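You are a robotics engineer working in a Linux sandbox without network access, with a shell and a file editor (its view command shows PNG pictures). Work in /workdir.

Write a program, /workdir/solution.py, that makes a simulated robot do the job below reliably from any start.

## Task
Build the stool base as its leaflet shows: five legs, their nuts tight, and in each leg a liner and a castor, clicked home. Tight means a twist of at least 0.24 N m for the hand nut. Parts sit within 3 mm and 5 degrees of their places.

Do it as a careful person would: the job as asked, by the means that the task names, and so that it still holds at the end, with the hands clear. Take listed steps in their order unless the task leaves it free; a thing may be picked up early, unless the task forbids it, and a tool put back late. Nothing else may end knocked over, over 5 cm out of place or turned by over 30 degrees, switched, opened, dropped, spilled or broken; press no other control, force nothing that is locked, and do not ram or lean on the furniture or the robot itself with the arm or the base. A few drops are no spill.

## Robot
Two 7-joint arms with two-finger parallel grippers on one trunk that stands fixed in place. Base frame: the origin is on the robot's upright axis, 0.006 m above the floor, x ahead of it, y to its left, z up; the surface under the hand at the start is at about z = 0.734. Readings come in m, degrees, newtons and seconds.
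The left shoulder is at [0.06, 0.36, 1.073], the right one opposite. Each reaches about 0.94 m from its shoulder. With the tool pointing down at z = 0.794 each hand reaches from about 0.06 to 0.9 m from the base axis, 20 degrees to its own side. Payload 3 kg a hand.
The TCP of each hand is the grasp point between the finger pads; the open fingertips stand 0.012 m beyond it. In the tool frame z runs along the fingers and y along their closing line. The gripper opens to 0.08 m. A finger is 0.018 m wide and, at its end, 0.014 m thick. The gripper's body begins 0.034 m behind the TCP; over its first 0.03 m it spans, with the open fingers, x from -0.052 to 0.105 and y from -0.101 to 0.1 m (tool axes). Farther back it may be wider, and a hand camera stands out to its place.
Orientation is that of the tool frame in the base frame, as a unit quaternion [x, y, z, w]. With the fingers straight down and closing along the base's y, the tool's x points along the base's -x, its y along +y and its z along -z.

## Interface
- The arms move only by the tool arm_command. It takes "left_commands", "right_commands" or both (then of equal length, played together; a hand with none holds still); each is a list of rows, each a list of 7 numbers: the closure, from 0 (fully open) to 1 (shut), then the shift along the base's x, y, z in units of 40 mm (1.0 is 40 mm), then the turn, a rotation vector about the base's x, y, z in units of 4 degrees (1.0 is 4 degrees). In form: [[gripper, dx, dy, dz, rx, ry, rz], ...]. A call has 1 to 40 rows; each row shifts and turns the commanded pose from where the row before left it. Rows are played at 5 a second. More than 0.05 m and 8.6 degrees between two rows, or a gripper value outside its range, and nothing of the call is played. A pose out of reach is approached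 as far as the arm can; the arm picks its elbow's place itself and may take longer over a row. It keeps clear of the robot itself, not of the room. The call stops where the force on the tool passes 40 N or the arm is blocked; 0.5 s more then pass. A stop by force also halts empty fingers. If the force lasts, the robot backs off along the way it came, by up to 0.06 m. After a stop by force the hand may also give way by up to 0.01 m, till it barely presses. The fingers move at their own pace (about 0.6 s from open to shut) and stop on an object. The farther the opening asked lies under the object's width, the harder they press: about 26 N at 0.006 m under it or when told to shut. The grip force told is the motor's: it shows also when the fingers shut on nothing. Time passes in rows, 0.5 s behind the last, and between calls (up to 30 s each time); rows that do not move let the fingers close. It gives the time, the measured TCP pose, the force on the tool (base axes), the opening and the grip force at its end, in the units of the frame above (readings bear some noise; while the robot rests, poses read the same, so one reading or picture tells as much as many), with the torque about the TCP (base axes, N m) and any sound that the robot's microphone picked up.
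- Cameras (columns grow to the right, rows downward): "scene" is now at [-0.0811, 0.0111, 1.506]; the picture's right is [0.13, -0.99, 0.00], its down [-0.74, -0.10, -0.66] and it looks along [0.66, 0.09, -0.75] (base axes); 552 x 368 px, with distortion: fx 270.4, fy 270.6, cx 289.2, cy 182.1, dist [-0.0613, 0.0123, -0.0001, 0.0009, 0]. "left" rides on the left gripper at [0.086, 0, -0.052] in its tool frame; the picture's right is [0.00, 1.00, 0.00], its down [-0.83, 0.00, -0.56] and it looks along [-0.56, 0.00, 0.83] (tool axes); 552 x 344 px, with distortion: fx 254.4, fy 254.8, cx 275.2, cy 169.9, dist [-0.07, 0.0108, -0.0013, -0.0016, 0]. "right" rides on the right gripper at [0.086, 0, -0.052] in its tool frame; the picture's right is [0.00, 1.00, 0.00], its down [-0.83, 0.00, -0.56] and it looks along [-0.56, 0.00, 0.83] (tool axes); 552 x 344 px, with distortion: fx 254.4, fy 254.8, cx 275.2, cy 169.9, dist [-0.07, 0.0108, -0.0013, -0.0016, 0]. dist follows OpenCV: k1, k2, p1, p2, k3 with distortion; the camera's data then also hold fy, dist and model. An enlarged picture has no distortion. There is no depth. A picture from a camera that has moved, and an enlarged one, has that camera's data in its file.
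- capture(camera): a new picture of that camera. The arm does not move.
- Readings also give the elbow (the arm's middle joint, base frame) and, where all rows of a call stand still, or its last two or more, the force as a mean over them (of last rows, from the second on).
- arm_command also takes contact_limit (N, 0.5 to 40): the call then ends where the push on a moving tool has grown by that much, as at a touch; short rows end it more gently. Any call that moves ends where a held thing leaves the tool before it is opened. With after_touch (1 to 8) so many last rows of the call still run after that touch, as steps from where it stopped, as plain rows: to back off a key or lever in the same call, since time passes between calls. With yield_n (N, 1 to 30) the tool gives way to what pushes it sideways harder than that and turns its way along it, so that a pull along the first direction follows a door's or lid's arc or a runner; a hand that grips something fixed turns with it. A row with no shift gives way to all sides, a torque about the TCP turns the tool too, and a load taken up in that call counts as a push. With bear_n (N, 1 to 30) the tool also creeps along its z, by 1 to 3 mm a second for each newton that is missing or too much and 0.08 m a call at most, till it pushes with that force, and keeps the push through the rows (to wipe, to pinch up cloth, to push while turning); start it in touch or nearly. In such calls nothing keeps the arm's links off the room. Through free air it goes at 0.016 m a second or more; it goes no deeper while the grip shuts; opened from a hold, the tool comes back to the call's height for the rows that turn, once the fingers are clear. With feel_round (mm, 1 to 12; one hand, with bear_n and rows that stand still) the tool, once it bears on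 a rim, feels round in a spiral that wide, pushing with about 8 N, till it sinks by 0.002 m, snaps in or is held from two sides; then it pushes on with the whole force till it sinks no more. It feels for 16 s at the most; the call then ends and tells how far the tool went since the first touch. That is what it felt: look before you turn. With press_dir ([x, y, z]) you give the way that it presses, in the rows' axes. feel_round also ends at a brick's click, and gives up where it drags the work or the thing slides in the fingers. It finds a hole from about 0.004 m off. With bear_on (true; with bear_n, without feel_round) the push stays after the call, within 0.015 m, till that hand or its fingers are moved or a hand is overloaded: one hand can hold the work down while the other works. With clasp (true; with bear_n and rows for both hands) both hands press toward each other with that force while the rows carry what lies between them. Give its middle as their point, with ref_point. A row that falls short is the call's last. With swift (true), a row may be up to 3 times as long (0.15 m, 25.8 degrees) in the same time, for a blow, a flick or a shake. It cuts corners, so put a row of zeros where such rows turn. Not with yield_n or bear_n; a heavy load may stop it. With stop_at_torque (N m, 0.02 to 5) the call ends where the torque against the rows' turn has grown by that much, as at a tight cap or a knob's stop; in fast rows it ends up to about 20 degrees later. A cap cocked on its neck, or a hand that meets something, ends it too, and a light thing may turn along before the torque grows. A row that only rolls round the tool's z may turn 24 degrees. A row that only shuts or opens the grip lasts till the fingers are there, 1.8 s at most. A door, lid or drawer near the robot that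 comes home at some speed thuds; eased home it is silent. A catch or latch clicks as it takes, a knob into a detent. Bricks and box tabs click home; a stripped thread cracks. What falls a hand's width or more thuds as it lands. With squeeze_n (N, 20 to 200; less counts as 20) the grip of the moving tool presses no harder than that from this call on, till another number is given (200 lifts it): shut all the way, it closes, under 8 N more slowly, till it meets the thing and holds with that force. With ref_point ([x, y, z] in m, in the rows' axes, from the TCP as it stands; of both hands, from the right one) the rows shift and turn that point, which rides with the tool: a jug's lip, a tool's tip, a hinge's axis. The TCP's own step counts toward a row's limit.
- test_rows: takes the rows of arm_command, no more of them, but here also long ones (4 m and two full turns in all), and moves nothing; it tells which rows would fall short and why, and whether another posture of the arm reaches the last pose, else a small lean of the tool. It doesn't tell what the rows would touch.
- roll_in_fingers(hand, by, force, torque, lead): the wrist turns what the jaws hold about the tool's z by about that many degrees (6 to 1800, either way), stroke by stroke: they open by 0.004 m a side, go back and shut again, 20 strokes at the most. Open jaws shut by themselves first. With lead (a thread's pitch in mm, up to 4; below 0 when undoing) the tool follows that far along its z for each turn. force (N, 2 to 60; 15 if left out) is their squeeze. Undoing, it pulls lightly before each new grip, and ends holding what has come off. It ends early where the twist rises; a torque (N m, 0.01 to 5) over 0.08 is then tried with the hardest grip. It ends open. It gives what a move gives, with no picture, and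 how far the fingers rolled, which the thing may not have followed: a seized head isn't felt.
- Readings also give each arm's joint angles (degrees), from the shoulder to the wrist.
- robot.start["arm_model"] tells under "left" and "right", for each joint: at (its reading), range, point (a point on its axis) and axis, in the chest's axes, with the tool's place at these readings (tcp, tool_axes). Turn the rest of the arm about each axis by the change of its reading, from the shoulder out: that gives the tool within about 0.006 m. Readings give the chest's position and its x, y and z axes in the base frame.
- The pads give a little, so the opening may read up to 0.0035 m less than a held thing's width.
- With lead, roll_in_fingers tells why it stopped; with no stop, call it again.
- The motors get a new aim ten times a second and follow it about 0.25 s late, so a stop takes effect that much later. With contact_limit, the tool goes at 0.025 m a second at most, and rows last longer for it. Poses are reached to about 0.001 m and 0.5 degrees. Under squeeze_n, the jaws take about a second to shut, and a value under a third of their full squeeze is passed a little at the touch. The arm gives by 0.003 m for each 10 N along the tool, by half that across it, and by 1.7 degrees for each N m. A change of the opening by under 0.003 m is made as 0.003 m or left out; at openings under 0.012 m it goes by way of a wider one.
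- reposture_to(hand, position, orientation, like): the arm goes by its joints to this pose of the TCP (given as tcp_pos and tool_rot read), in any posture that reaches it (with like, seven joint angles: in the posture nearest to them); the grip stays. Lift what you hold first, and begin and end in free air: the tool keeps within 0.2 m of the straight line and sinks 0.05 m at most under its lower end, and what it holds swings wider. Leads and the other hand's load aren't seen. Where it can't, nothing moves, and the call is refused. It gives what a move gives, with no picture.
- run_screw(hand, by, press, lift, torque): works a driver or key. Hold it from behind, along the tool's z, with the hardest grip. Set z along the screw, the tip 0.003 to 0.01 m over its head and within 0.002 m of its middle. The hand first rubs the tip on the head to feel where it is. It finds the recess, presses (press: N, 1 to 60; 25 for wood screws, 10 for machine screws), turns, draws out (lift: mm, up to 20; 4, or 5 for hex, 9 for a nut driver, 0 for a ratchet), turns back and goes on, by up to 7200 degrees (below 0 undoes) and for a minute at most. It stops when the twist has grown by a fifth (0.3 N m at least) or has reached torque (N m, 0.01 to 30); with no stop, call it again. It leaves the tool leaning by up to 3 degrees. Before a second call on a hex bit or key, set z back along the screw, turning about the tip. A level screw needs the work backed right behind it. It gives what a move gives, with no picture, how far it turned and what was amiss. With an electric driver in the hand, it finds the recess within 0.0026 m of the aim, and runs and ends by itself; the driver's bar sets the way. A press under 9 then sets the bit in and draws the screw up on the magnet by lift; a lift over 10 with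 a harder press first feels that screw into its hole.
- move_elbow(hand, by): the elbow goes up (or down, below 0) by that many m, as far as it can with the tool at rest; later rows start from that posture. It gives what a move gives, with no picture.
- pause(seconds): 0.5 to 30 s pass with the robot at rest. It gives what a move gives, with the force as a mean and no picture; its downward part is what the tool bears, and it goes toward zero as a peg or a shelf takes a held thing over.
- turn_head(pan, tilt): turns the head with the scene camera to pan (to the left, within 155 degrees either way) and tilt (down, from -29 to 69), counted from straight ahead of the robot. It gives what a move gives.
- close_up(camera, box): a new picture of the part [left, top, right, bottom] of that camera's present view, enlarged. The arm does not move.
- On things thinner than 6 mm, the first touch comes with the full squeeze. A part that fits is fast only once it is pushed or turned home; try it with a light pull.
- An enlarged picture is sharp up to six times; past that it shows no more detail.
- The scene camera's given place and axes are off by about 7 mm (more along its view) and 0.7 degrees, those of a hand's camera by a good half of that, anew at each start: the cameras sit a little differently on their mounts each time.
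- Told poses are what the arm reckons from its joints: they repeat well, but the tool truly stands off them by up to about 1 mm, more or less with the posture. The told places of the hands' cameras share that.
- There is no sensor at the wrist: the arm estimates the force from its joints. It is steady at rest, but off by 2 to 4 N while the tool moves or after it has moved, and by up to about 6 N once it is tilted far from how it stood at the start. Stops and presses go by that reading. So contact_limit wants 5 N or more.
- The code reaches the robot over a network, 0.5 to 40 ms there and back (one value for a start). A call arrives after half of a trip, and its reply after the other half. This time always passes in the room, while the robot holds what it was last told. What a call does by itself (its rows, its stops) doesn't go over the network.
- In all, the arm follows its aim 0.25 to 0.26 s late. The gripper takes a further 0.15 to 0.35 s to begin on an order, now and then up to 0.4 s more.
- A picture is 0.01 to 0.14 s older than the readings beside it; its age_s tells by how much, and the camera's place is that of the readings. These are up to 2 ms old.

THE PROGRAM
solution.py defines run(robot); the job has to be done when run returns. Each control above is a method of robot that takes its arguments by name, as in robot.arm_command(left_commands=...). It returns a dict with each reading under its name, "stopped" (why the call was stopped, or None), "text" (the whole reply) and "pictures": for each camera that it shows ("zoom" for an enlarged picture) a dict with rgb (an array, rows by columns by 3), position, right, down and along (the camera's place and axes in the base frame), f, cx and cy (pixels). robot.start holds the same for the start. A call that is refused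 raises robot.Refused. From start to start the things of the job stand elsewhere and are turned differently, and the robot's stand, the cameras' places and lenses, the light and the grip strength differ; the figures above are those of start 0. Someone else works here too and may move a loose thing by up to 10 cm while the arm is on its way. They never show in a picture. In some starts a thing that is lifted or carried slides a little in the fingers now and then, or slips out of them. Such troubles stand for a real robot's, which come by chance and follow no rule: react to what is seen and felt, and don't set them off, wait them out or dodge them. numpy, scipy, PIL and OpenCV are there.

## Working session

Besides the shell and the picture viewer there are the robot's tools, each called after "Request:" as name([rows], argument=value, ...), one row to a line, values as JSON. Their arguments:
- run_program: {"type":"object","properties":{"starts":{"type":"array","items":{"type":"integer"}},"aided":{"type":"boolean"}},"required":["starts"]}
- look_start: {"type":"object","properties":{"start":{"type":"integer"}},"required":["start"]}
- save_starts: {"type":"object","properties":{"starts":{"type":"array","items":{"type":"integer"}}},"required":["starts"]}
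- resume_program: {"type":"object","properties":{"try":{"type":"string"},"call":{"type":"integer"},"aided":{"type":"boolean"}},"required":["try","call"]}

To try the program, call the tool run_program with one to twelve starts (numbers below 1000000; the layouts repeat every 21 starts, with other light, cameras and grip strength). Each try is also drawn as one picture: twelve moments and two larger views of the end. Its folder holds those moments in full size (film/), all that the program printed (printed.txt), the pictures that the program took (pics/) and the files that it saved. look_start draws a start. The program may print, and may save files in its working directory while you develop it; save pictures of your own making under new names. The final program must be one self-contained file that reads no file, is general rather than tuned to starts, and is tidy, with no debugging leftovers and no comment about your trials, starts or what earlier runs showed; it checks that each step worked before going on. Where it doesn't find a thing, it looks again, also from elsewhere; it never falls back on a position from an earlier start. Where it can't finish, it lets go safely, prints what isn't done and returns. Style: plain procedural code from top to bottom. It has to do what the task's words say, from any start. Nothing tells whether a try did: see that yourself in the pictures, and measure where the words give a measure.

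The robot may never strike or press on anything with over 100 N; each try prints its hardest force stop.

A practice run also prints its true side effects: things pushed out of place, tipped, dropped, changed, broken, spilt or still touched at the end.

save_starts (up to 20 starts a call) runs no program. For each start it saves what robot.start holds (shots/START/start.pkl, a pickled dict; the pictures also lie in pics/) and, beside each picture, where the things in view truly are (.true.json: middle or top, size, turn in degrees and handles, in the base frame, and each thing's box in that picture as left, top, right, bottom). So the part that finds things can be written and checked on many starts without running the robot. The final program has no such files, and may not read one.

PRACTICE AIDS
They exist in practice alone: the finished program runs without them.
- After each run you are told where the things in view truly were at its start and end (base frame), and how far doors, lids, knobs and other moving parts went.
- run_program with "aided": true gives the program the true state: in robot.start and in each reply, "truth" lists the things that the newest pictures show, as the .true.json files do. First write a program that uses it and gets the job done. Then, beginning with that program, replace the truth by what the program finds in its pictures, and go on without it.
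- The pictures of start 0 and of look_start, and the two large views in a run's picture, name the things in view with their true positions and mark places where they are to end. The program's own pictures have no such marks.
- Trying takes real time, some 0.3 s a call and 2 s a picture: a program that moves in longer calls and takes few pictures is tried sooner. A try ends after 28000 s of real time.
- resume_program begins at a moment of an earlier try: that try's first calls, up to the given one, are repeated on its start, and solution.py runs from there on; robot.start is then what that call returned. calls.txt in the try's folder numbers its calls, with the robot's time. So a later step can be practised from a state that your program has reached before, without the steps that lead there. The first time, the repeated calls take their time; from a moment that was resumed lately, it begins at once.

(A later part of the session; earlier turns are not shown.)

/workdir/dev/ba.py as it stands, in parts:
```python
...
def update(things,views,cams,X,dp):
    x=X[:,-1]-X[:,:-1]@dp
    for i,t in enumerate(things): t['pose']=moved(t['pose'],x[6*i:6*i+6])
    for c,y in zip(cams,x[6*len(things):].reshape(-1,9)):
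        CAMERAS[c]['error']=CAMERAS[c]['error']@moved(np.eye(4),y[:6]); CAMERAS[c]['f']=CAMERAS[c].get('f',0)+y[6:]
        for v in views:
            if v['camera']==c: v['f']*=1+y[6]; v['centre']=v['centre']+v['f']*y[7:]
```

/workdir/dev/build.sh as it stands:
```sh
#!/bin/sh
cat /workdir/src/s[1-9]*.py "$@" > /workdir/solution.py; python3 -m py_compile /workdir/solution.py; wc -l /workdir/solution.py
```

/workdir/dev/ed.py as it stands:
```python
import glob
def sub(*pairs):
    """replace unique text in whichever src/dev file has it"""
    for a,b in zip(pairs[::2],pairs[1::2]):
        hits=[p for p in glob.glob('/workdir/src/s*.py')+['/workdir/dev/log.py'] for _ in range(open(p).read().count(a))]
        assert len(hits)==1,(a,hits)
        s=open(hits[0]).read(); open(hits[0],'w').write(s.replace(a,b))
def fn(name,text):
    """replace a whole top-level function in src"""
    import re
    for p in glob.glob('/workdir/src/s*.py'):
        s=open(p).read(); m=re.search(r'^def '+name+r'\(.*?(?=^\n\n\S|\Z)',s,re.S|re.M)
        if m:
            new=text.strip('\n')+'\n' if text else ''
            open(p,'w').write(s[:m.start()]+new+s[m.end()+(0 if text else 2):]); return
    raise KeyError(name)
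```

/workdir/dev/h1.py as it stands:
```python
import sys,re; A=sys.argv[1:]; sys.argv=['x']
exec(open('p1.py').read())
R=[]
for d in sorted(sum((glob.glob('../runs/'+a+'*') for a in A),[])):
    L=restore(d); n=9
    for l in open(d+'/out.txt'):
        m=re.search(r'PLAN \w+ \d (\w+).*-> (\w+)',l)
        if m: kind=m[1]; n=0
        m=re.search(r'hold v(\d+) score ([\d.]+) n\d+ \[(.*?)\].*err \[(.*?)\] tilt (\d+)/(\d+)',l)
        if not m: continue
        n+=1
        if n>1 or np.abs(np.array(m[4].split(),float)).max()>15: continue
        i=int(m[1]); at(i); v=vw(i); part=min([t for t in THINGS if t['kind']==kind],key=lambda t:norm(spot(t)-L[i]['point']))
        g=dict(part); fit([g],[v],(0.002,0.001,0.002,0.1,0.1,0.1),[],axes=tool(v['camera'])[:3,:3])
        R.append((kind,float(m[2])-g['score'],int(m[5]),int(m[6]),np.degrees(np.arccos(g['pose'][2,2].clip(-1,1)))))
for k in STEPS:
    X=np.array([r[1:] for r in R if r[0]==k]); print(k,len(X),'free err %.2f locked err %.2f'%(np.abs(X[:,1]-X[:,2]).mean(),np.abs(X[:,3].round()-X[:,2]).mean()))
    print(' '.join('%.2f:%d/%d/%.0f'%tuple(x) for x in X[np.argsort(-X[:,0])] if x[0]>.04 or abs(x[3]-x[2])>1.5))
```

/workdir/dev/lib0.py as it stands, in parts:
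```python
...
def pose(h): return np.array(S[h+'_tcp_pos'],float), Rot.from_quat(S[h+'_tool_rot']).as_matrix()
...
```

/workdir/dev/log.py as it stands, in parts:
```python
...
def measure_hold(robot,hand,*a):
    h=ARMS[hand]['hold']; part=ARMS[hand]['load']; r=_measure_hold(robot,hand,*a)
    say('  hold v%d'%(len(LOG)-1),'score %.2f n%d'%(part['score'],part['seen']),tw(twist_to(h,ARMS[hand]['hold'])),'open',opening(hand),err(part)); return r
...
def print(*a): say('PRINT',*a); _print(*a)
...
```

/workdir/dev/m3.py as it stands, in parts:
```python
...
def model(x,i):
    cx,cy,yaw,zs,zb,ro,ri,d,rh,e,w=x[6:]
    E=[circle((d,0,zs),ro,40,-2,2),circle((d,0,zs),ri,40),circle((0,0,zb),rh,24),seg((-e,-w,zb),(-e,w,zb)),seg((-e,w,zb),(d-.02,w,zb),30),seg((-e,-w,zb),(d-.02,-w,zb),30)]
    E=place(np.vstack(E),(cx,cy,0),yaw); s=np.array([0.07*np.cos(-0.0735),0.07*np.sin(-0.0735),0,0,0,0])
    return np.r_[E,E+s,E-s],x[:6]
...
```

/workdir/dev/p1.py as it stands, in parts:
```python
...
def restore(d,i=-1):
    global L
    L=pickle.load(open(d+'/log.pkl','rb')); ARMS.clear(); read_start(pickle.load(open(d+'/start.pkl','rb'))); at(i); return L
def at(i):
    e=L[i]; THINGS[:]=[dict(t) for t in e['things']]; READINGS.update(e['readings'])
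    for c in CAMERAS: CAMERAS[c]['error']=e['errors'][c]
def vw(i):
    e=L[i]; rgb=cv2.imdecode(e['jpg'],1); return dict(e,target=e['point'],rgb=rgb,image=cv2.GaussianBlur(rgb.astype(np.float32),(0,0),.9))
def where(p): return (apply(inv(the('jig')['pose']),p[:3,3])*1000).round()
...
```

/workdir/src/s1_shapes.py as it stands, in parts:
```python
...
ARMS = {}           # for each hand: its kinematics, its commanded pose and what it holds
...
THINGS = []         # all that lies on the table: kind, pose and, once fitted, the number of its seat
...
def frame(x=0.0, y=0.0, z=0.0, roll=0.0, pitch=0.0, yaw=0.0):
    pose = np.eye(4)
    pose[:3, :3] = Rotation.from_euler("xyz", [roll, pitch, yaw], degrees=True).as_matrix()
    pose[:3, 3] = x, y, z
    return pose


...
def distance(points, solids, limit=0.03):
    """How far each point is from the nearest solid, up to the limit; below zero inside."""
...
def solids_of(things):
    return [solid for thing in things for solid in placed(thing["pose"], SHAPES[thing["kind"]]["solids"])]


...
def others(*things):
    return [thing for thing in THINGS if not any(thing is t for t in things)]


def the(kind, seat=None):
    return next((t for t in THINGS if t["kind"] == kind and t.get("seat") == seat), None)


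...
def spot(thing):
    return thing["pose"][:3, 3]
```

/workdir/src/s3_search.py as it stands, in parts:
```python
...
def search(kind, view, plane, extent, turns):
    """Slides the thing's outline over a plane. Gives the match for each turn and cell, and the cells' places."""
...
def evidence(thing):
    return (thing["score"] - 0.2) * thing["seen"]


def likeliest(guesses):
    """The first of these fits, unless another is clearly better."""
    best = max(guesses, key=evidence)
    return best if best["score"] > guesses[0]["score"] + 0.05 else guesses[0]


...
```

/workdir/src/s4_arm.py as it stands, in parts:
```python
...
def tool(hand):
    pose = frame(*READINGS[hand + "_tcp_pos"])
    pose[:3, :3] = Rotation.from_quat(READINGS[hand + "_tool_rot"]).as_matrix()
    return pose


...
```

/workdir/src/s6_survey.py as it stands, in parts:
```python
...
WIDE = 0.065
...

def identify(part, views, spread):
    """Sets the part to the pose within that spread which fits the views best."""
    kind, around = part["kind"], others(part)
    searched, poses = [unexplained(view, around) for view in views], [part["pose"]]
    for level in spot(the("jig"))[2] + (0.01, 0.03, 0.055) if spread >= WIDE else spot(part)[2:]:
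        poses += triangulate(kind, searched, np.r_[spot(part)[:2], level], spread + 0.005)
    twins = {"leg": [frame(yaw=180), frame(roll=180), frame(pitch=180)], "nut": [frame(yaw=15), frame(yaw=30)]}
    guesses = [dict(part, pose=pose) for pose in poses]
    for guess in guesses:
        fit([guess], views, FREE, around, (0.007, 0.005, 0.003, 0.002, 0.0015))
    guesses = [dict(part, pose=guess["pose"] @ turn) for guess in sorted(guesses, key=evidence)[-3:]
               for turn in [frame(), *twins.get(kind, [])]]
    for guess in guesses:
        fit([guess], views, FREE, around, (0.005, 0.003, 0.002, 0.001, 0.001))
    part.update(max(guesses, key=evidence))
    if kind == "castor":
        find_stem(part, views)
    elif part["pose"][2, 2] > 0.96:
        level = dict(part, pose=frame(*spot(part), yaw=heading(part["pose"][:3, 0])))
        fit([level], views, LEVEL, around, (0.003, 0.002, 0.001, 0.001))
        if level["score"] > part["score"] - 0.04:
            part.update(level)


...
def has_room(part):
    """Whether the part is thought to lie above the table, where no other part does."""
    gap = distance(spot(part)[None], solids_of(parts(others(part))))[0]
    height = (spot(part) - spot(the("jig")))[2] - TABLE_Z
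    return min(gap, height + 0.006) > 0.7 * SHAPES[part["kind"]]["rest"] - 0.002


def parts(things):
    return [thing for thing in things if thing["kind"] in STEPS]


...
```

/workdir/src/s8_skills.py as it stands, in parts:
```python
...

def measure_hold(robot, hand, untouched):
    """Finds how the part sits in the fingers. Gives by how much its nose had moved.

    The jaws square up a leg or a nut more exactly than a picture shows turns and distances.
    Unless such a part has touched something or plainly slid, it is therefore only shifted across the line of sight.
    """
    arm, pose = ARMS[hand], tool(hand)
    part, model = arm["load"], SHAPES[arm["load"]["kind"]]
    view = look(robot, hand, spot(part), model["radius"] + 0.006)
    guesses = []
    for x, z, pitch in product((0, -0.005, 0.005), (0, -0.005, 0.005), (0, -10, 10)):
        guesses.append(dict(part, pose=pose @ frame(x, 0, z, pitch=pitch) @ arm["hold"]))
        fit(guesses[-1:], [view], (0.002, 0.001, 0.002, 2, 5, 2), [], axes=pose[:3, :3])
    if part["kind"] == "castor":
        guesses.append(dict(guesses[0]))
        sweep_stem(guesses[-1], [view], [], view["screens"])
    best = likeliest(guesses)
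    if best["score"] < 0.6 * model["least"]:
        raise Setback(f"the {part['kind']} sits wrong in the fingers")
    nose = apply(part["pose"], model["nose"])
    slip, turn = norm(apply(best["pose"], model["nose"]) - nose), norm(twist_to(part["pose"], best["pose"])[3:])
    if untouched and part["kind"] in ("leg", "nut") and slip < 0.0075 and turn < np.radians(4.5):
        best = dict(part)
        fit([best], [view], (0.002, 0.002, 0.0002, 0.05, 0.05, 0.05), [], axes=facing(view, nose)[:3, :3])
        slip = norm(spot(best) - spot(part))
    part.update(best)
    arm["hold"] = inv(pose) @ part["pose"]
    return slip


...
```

View /tmp/a.png

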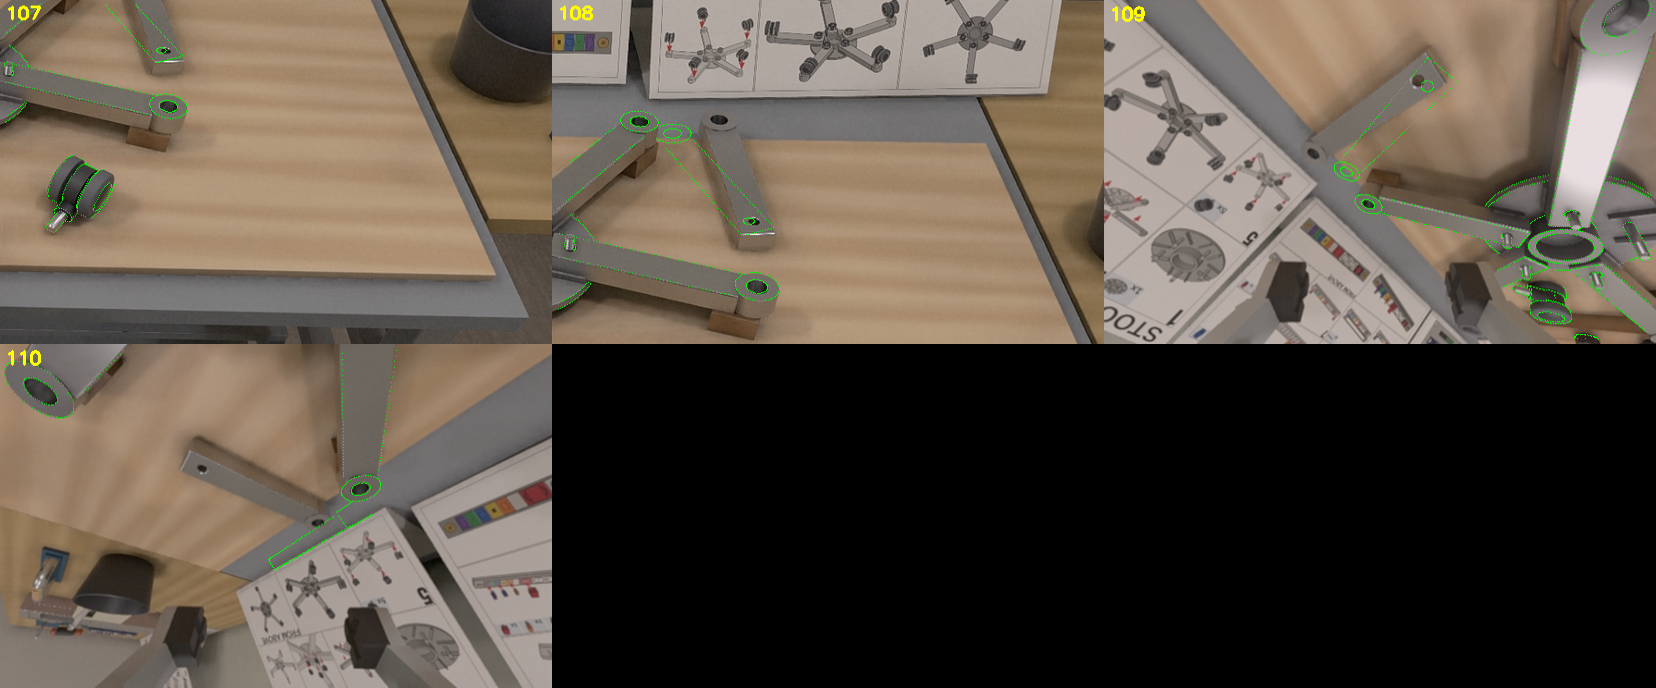

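```bash
cd /workdir/dev; cat b0.py b1.py | cut -c1-330; cat > q.py <<'EOF'
import sys; sys.argv=['x']
exec(open('p1.py').read())
restore('../runs/033_start4005'); at(109); V=[vw(109),vw(110)]
p=next(t for t in THINGS if t['kind']=='leg' and not t['sure'])
_fit=fit
def fit(th,*a,**k):
    _fit(th,*a,**k); t=th[0]; print(where(t['pose']),'z',t['pose'][:3,2].round(1),'%.2f n%d ev %.0f'%(t['score'],t['seen'],evidence(t)))
identify(p,V,WIDE)
EOF
python3 q.py
```

```text
# collect inspection cases from logs into small pickles
import sys,re; sys.argv=['x']
exec(open('p1.py').read())
KN={'stool leg':'leg','hand nut':'nut','socket liner':'liner','new castor':'castor'}
rng=np.random.default_rng(0); C=[]
for d in sorted(glob.glob('../runs/028*')+glob.glob('../runs/027*')):
    L=restore(d); T=open(d+'/out.txt').read().split('\n'); drop=None; done=[]
    for l in T:
        m=re.search(r'the (\w+) has slipped',l)
        if m: drop=m[1]
        m=re.search(r'inspect v(\d+) (\w+) .*score ([\d.]+)>([\d.]+) moved (\d+)',l)
        if not m: continue
        i,kind=int(m[1]),m[2]
        if i>=2 and abs(L[i-2]['radius']-L[i]['radius'])<1e-9 and not any('inspect v%d '%(i-2) in x for x in T) and L[i-2]['camera']!='scene': i-=2
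        if i in [x[0] for x in done]: continue
        at(i); part=min([t for t in THINGS if t['kind']==kind],key=lambda t:norm(spot(t)-L[i]['point']))
        tr=[x for j in range(i,min(i+12,len(L)-1)) for x in L[j]['truth'] or [] if KN.get(x['name'])==kind and max(L[k]['readings'][h+'_grip_force'] for h in HANDS for k in range(i,j+1))<10]
        tr=[x for x in tr if not any(t['kind']==kind and norm(spot(t)-x['centre'])<.016 for t in others(part))]
        x=min(tr,key=lambda x:norm(x['centre']-L[i]['point']),default=None)
        if x and norm(x['centre']-L[i]['point'])>.1: x=None
        tag='drop' if drop==kind else 'false' if not x else 'missed' if 'GONE' in l else 'odd' if 8<x['tilt'] and kind!='castor' else 'plain'
        if drop==kind: drop=None
        n=sum(a[1:]==(kind,tag) for a in done); done.append((i,kind,tag))
        if tag=='plain' and rng.uniform()>.07 or tag=='false' and rng.uniform()>.06 or tag in('missed','odd') and n>=3: continue
        C.append(dict(run=d,i=i,kind=kind,tag=tag,truth=x,L=L[i:i+2],old=float(m[4]),gone='GONE' in l))
pickle.dump(C,open('cases.pkl','wb')); print(sorted(Counter((c['kind'],c['tag']) for c in C).items()))
import sys,re; A=sys.argv[1:]; sys.argv=['x']
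exec(open('p1.py').read())
MID=dict(castor=(0,0,-.0135),liner=(0,0,-.008),leg=(0,0,0),nut=(0,0,0)); ims=[]; OK={}
for n,c in enumerate(pickle.load(open('cases.pkl','rb'))):
    if not (c['kind'] in A and c['tag'] in A or str(n) in A): continue
    ARMS.clear(); read_start(pickle.load(open(c['run']+'/start.pkl','rb'))); L=c['L']; at(0); V=[vw(0),vw(1)]; it=iter(V); kind=c['kind']
    part=min([t for t in THINGS if t['kind']==kind],key=lambda t:norm(spot(t)-L[0]['point']))
    if c['tag']=='drop' or kind=='leg' and c['tag']!='plain': part['spread']=.06
    def look_closely(*a): return next(it)
    t=time.time(); inspect(None,part,False); x=c['truth']; tilt=np.degrees(np.arccos(part['pose'][2,2].clip(-1,1))); kept=any(t is part for t in THINGS)
    e=x and 1000*norm(apply(part['pose'],MID[kind])-x['centre']); good=bool(x and e<3.5 and abs(tilt-x['tilt'])<6 and kept or not x and not kept)
    OK.setdefault((kind,c['tag']),[]).append((good,0,time.time()-t,e if good and x else np.nan))
    if not good or 'v' in A or str(n) in A:
        print(n,c['run'][8:11]+c['run'][17:],c['i'],kind,c['tag'],'old %.2f%s'%(c['old'],' G'*c['gone']),'new %.2f/%.2f%s'%(part['score'],0,' G'*(not kept)),x and 'off %.0f oc %.1f err %.1f tilt %.0f/%s'%(1000*norm(x['centre']-L[0]['point']),max(off_centre(v,x['centre']) for v in V),e,tilt,x['tilt']),flush=True)
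        ims+=[draw(v,[part],sc=1,gam=.7) for v in V]
for k,v in OK.items(): v=np.array(v,float); print(k,'%d/%d'%(v[:,0].sum(),len(v)),'single',np.percentile(v[v[:,0]>0,1],[0,50,100]) if v[:,0].any() else '','%.0fs'%v[:,2].mean(),'err %.2f'%np.nanmean(np.r_[v[:,3],1]))
if ims: mont([cv2.resize(i,(414,258),interpolation=cv2.INTER_NEAREST) if 0 else i for i in ims[:12]],4 if len(ims)>6 else 2,'/tmp/a.png')
[ 123. -188.   14.] z [ 0.1 -0.1  1. ] 0.08 n514 ev -60
[ 132. -217.   11.] z [ 0. -0. -1.] 0.37 n628 ev 106
[ 132. -217.   13.] z [-0.  0.  1.] 0.52 n572 ev 185
[ 130. -218.   10.] z [-0. -0. -1.] 0.23 n556 ev 17
[ 130. -218.   13.] z [-0.  0.  1.] 0.24 n572 ev 22
[  98. -233.  -26.] z [ 0.2 -0.8  0.5] 0.00 n0 ev -0
[ 131. -225.    1.] z [-0.2  0.9 -0.3] 0.13 n481 ev -32
[ 208. -252.   46.] z [0.6 0.2 0.8] 0.18 n570 ev -9
[ 230. -249.   31.] z [0.6 0.1 0.8] 0.23 n631 ev 18
[ 145. -217.   10.] z [ 0. -0. -1.] 0.21 n582 ev 7
[ 164. -265.   81.] z [ 0.7 -0.1  0.7] 0.12 n621 ev -48
[ 127. -218.   10.] z [ 0.1 -0.  -1. ] 0.17 n557 ev -18
[ 226. -254.   33.] z [0.6 0.1 0.8] 0.45 n702 ev 176
[ 207. -244.   79.] z [0.7 0.1 0.7] 0.18 n628 ev -12
[ 177. -215.   99.] z [0.8 0.1 0.6] 0.17 n645 ev -17
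[ 201. -227.   82.] z [0.7 0.  0.7] 0.29 n624 ev 58
[ 217. -175.   72.] z [0.7 0.  0.7] 0.20 n657 ev -1
[ 212. -238.   45.] z [ 0.6 -0.   0.8] 0.21 n456 ev 5
[ 232. -262.   60.] z [ 0.9 -0.1  0.4] 0.11 n673 ev -60
[ 132. -217.   11.] z [ 0. -0. -1.] 0.35 n628 ev 96
[ 132. -217.   10.] z [ 0. -0. -1.] 0.22 n608 ev 10
[ 132. -217.   13.] z [-0.  0.  1.] 0.50 n572 ev 171
[ 131. -218.   13.] z [-0.  0.  1.] 0.22 n572 ev 14
[ 231. -263.   30.] z [0.6 0.1 0.8] 0.45 n697 ev 176
[ 247. -249.   17.] z [0.6 0.1 0.8] 0.46 n657 ev 172
[ 237. -250.   24.] z [-0.6 -0.1 -0.8] 0.48 n586 ev 164
[ 242. -248.   20.] z [-0.6 -0.1 -0.8] 0.50 n580 ev 177
[ 132. -217.   13.] z [-0.  0.  1.] 0.50 n572 ev 171
[ 131. -218.   13.] z [-0.  0.  1.] 0.23 n572 ev 14
[ 132. -217.   11.] z [ 0. -0. -1.] 0.35 n626 ev 96
[ 132. -217.   11.] z [ 0. -0. -1.] 0.21 n608 ev 8
```

```bash
cd /workdir/dev; cp -r ../src ../src_bak_033; cat > q.py <<'EOF'
from ed import *
sub('''def identify(part, views, spread):
''','''def plausibility(guess):
    """The evidence for a fit; less for a leg that does not lie square, as any two long edges resemble such a one."""
    return evidence(guess) * (np.abs(guess["pose"][2, :3]).max() ** 2 if guess["kind"] == "leg" else 1)


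def identify(part, views, spread):
''',
'''for guess in sorted(guesses, key=evidence)[-3:]''','''for guess in sorted(guesses, key=plausibility)[-3:]''',
'''    part.update(max(guesses, key=evidence))
    if kind == "castor":''','''    part.update(max(guesses, key=plausibility))
    if kind == "castor":''',
'''    """Whether the part is thought to lie above the table, where no other part does."""
    gap = distance(spot(part)[None], solids_of(parts(others(part))))[0]
''','''    """Whether the part is thought to lie above the table, where neither another part nor the hub's plate is."""
    gap = distance(spot(part)[None], solids_of(parts(others(part))) + solids_of([the("hub")])[:1])[0]
''',
'''    guesses = []
    for x, z, pitch in product((0, -0.005, 0.005), (0, -0.005, 0.005), (0, -10, 10)):
        guesses.append(dict(part, pose=pose @ frame(x, 0, z, pitch=pitch) @ arm["hold"]))
        fit(guesses[-1:], [view], (0.002, 0.001, 0.002, 2, 5, 2), [], axes=pose[:3, :3])
''','''    holds = [frame(x, 0, z, pitch=pitch) @ arm["hold"]
             for x, z, pitch in product((0, -0.005, 0.005), (0, -0.005, 0.005), (0, -10, 10))]
    if part["kind"] == "leg":
        holds += [hold @ frame(along) for hold in holds[:3] for along in np.linspace(-0.04, 0.04, 16)]
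    guesses = [dict(part, pose=pose @ hold) for hold in holds]
    for guess in guesses:
        fit([guess], [view], (0.002, 0.001, 0.002, 2, 5, 2), [], axes=pose[:3, :3])
''')
EOF
python3 q.py; sh build.sh; ls h1.py h2.py; cat h2.py | cut -c1-300; cat t0.py | cut -c1-200
```

```text
1892 /workdir/solution.py
h1.py
h2.py
import sys,re; A=sys.argv[1:]; sys.argv=['x']
exec(open('p1.py').read())
R=[]; KN={'stool leg':'leg','hand nut':'nut'}
for d in sorted(sum((glob.glob('../runs/'+a+'*') for a in A),[])):
    L=restore(d); n=9
    for l in open(d+'/out.txt'):
        m=re.search(r'PLAN \w+ \d (\w+).*-> (\w+)',l)
        if m: kind=m[1]; n=0
        m=re.search(r'hold v(\d+) score ([\d.]+) n\d+ \[(.*?)\].*err \[(.*?)\] tilt (\d+)/(\d+)',l)
        if not m or kind!='leg': continue
        n+=1; e0=np.array(m[4].split(),float)
        if n>1 or np.abs(e0).max()>15: continue
        i=int(m[1]); at(i); v=vw(i); part=min([t for t in THINGS if t['kind']==kind],key=lambda t:norm(spot(t)-L[i]['point']))
        h=v['camera']; ARMS[h].update(load=part,hold=inv(tool(h))@part['pose']); look=lambda *a:v
        measure_hold(None,h); T=min([x for x in v['truth'] if KN.get(x['name'])==kind],key=lambda x:norm(x['centre']-spot(part)))
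        R.append(np.r_[e0,1000*(spot(part)-T['centre'])]); np.abs(R[-1]).max()>2.6 and print(d[8:],i,R[-1].round(1),m[3],m[2],'%.2f'%part['score'],m[6])
R=np.array(R); print(len(R),R.std(0).round(2),np.abs(R).max(0).round(1))
import sys,pickle,glob,time,os
os.environ['OMP_NUM_THREADS']='1';os.environ['OPENBLAS_NUM_THREADS']='1'
for f in sorted(glob.glob('/workdir/src/s[1-9]*.py')): exec(compile(open(f).read(),f,'exec'))
from vis import mont
np.set_printoptions(precision=2,suppress=True,linewidth=200)
def reset():
    THINGS.clear()
    for c in('scene','left','right'): CAMERAS[c]=dict(error=np.eye(4))
def load(d):
    L=pickle.load(open(d+'/log.pkl','rb')); V=[]
    for p in L:
        if 'dist' in p and np.any(p['dist']):
            K=np.array([[p['f'],0,p['cx']],[0,p['fy'],p['cy']],[0,0,1]]);K2=K.copy();K2[1,1]=K[0,0]
            p=dict(p,rgb=cv2.undistort(p['rgb'],K,np.array(p['dist'],float),None,K2),wide=True)
        scr=[]
        if p['cam']!='scene':
            T=frame(*p['tcp'][0]);T[:3,:3]=p['tcp'][1]; scr=placed(T,hand_solids(p['opening'])[:5])
        v=make_view(p['cam'],p,scr); v.update(tag=p['tag'],rgb=p['rgb'],truth=p['truth'],wide=p.get('wide',False),tcp=T if scr else None); V.append(v)
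    return V
def jig_truth(V):
    T=[t for v in V for t in v['truth'] if t['name']=='socket liner']
    l=np.array(sorted(t['centre'] for t in T)); yaw=heading(l[-1]-l[0])
    return frame(*l[0],yaw=yaw)@frame(0.2053,-0.3367,-0.0203)
def draw(v,things,around=None,sc=2,col=(0,255,0),gam=1):
    im=cv2.resize(v['rgb'],None,fx=sc,fy=sc,interpolation=cv2.INTER_CUBIC)
    if gam!=1: im=(255*(im/255)**gam).astype(np.uint8)
    for t in things:
        P,_=visible_edges(v,t,screens_for(v,t,THINGS if around is None else around))
        for p in project(v,P): 
            x,y=int(round((p[0]+.5)*sc-.5)),int(round((p[1]+.5)*sc-.5))
            if sc>=2: cv2.circle(im,(x,y),1,col,-1)
            else: im[y,x]=col
    return im
RUNS=sorted(glob.glob('/workdir/runs/01[234]_*'))
def tw(T): 
    t=twist_to(np.eye(4),T); return np.r_[t[:3]*1000,np.degrees(t[3:])]
```

```bash
cd /workdir/dev; cat > h3.py <<'EOF'
import sys,re; A=sys.argv[1:]; sys.argv=['x']
exec(open('p1.py').read())
R=[]
for d in sorted(sum((glob.glob('../runs/'+a+'*') for a in A),[])):
    L=restore(d)
    for l in open(d+'/out.txt'):
        m=re.search(r'PLAN \w+ \d (\w+).*-> (\w+)',l)
        if m: kind=m[1]
        m=re.search(r'hold v(\d+) score ([\d.]+) n\d+ \[(.*?)\].*err \[(.*?)\] tilt (\d+)/(\d+)',l)
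        if not m or kind!='leg': continue
        e0=np.array(m[4].split(),float)
        i=int(m[1]); at(i); v=vw(i); part=min([t for t in THINGS if t['kind']==kind],key=lambda t:norm(spot(t)-L[i]['point']))
        h=v['camera']; ARMS[h].update(load=part,hold=inv(tool(h))@part['pose']); look=lambda *a:v; t0=time.time()
        measure_hold(None,h,True); T=min([x for x in v['truth'] if x['name']=='stool leg'],key=lambda x:norm(x['centre']-spot(part)))
        R.append(np.r_[e0,1000*(spot(part)-T['centre'])]); np.abs(R[-1]).max()>3 and print(d[8:],i,R[-1].round(1),m[2],'%.2f'%part['score'],m[6],flush=True)
R=np.array(R); print(len(R),R.std(0).round(2),np.abs(R).max(0).round(1),time.time()-t0)
EOF
(timeout 560 python3 h3.py 033_start400[1-6] > /tmp/h1.txt &  timeout 560 python3 h3.py 033_start400[7-9] 033_start401 > /tmp/h2.txt; wait); cat /tmp/h1.txt /tmp/h2.txt
```

```text
033_start4001 67 [-22.4  13.3  -0.1  -1.7   1.4   0.4] 0.24 0.61 0
033_start4001 69 [-14.4   8.9   0.8  -2.3   1.6   0.8] 0.39 0.58 0
033_start4005 75 [ 0.3  0.6 -0.3 31.1 27.1  4.6] 0.56 0.69 0
67 [3.26 2.09 0.59 3.93 3.38 0.8 ] [22.4 13.3  2.1 31.1 27.1  4.6] 0.4901864528656006
64 [0.85 0.92 0.92 0.86 0.93 0.93] [1.8 2.3 2.9 1.8 2.3 2.9] 0.5790805816650391
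```

```bash
cd /workdir/dev; cat > q.py <<'EOF'
from ed import *
sub('''    if part["kind"] == "leg":
        holds += [hold @ frame(along) for hold in holds[:3] for along in np.linspace(-0.04, 0.04, 16)]
    guesses = [dict(part, pose=pose @ hold) for hold in holds]
    for guess in guesses:
        fit([guess], [view], (0.002, 0.001, 0.002, 2, 5, 2), [], axes=pose[:3, :3])
    if part["kind"] == "castor":
''','''    guesses = [seen_held(view, part, pose, hold) for hold in holds]
    if part["kind"] == "leg" and likeliest(guesses)["score"] < model["least"]:
        guesses += [seen_held(view, part, pose, hold @ frame(along))
                    for hold in holds[:3] for along in np.linspace(-0.035, 0.035, 14)]
    elif part["kind"] == "castor":
''',
'''def measure_hold(robot, hand, untouched):
''','''def seen_held(view, part, pose, hold):
    """A copy of the part, fitted to the view from that hold of the tool at that pose."""
    seen = dict(part, pose=pose @ hold)
    fit([seen], [view], (0.002, 0.001, 0.002, 2, 5, 2), [], axes=pose[:3, :3])
    return seen


def measure_hold(robot, hand, untouched):
''')
EOF
python3 q.py; sh build.sh; (timeout 560 python3 h3.py 033_start400[15] > /tmp/h1.txt &  timeout 560 python3 b1.py leg drop missed odd false > /tmp/h2.txt; wait); cat /tmp/h1.txt /tmp/h2.txt;  for r in 4007 4012; do echo == $r; ./o 033_start$r "PLAN|inspect|PRINT|DONE|confirm.*False" 150 | grep -B1 -A4 -E "PRINT (leg|nut|cas|lin)" | head -30; done
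```

```text
1898 /workdir/solution.py
033_start4001 67 [-22.4  13.3  -0.1  -1.7   1.3   0.4] 0.24 0.62 0
033_start4001 69 [-14.4   8.9   0.8  -2.2   1.6   0.8] 0.39 0.58 0
24 [5.15 3.06 0.61 0.93 0.6  0.61] [22.4 13.3  2.1  2.6  1.6  2.1] 0.20604848861694336
36 0283016 223 leg missed old 0.23 G new 0.40/0.00 off 55 oc 0.3 err 2.7 tilt 83/90
59 0283021 79 leg drop old 0.63 new 0.25/0.00 G off 37 oc 0.1 err 29.8 tilt 120/17
69 0283022 97 leg missed old 0.23 G new 0.45/0.00 G off 44 oc 0.3 err 11.5 tilt 98/83
93 0283023 91 leg drop old 0.30 G new 0.30/0.00 G off 41 oc 0.3 err 22.2 tilt 156/23
94 0283023 95 leg missed old 0.22 G new 0.27/0.00 G off 89 oc 0.4 err 116.8 tilt 58/23
95 0283023 125 leg missed old 0.33 G new 0.27/0.00 G off 89 oc 0.7 err 25.2 tilt 26/23
96 0283023 149 leg missed old 0.32 G new 0.29/0.00 G off 89 oc 0.7 err 144.7 tilt 72/23
103 0283023 542 leg odd old 0.54 new 0.26/0.00 G off 47 oc 0.3 err 14.1 tilt 68/23
111 0283024 73 leg drop old 0.62 new 0.30/0.00 G off 19 oc 0.1 err 10.3 tilt 164/17
('leg', 'missed') 6/11 single [0. 0. 0.] 1s err 1.25
('leg', 'odd') 4/5 single [0. 0. 0.] 1s err 1.15
('leg', 'drop') 10/13 single [0. 0. 0.] 1s err 1.14
('leg', 'false') 10/10 single [0. 0. 0.] 1s err 1.00
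== 4007
#1605 PLAN castor 1 castor [118 172 23] left cost 7.2 grip [0 -16 0] 50 0 lean 15 cam-0.3 -> None lean 15 cam-0.3 16s
#1614 PRINT castor 2: the castor has slipped out of the fingers
#1628 inspect v251 castor [122 168 23] 0.42>0.56 moved 6 seat None err [-53.3 68.5 -52] tilt 90/0
#1628 PLAN castor 1 castor [122 168 23] left cost 7.6 grip [0 -16 0] 50 0 lean 30 cam-0.5 -> None lean 30 cam-0.5 16s
#1665 inspect v256 castor [-100 -323 22] 0.46>0.58 moved 1 seat None err [-300.5 -158.6 -52.8] tilt 90/0
#1665 PLAN castor 1 castor [-100 -323 22] right cost 3.4 grip [0 0 0] 50 0 lean 30 cam+0.5 -> 1 lean 60 cam-0.9 1s
--
#1713 PLAN castor 0 castor [198 232 22] left cost 12.2 grip [-4 -21 4] 50 0 lean 45 cam+0.7 -> None lean 45 cam+0.7 7s
#1729 PRINT castor 1: the castor has slipped out of the fingers
#1743 inspect v271 castor [162 243 24] 0.59>0.57 moved 48 seat None err [3.7 118.5 -51.3] tilt 90/0
#1743 PLAN castor 0 castor [162 243 24] left cost 8.6 grip [0 -16 0] 50 3 lean 29 cam+0.5 slant 1 -> 0 lean 61 cam-0.8 slant -15 7s
#1791 DONE castor 0 wall 4344
#1793 PRINT The stool base is built.
== 4012
#133 PLAN leg 2 leg [-66 -363 13] right cost 0.9 grip [-30 0 3] 32 0 lean 0 cam-0.0 -> 2 lean 0 cam-0.0 19s
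#141 PRINT leg 3: the hand met something on its way down
#152 inspect v75 leg [-85 -355 11] 0.61>0.35 moved 21 seat None GONE err [3.3 28.9 -2.6] tilt 180/0
#156 inspect v77 leg [-86 -386 13] 0.61>0.66 moved 4 seat None err [0.3 -2 -0.3] tilt 0/0
#156 PLAN leg 2 leg [25 -361 13] right cost 1.3 grip [-46 0 4] 32 0 lean 10 cam+0.2 -> 2 lean 10 cam+0.2 5s
#165 PRINT leg 3: the leg has slipped out of the fingers
#177 inspect v86 leg [27 -360 12] 0.71>0.68 moved 3 seat None err [0.1 -1.4 -0.8] tilt 0/0
#177 PLAN leg 2 leg [27 -360 12] right cost 1.3 grip [-46 0 4] 32 0 lean 10 cam+0.2 -> 2 lean 10 cam+0.2 6s
#227 DONE leg 2 wall 697
#227 PLAN leg 3 leg [-137 -260 12] left cost 1.3 grip [-29 0 4] 32 0 lean 10 cam-0.2 -> 3 lean 10 cam-0.2 3s
--
#294 PLAN leg 4 leg [-206 -363 12] right cost 1.1 grip [-46 0 4] 32 0 lean 10 cam+0.2 -> 4 lean 10 cam+0.2 16s
#310 PRINT leg 5: the leg has slipped out of the fingers
#322 inspect v107 leg [-113 -225 17] 0.62>0.43 moved 7 seat None err [0.7 -0.8 -2.2] tilt 90/90
#322 PLAN leg 4 leg [-86 -386 13] right cost 1.6 grip [-30 0 3] 32 0 lean 0 cam-0.0 -> 4 lean 0 cam+0.0 7s
#376 DONE leg 4 wall 1016
#376 PLAN leg 1 leg [192 -268 13] right cost 2.0 grip [-31 0 6] 32 0 lean 30 cam+0.5 -> 1 lean 30 cam+0.5 2s
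```

```bash
cd /workdir/dev; sed -i "s/part\['spread'\]=.06/part['spread']=WIDE/" b1.py; timeout 560 python3 b1.py leg drop missed odd false
```

```text
94 0283023 95 leg missed old 0.22 G new 0.28/0.00 G off 89 oc 0.4 err 115.4 tilt 55/23
95 0283023 125 leg missed old 0.33 G new 0.31/0.00 G off 89 oc 0.7 err 25.6 tilt 138/23
96 0283023 149 leg missed old 0.32 G new 0.33/0.00 G off 89 oc 0.7 err 83.8 tilt 97/23
('leg', 'missed') 8/11 single [0. 0. 0.] 3s err 1.40
('leg', 'odd') 5/5 single [0. 0. 0.] 3s err 1.13
('leg', 'drop') 13/13 single [0. 0. 0.] 3s err 1.13
('leg', 'false') 10/10 single [0. 0. 0.] 3s err 1.00
```

```bash
cd /workdir/dev; sh build.sh log.py t10.py
```

```text
2020 /workdir/solution.py
```

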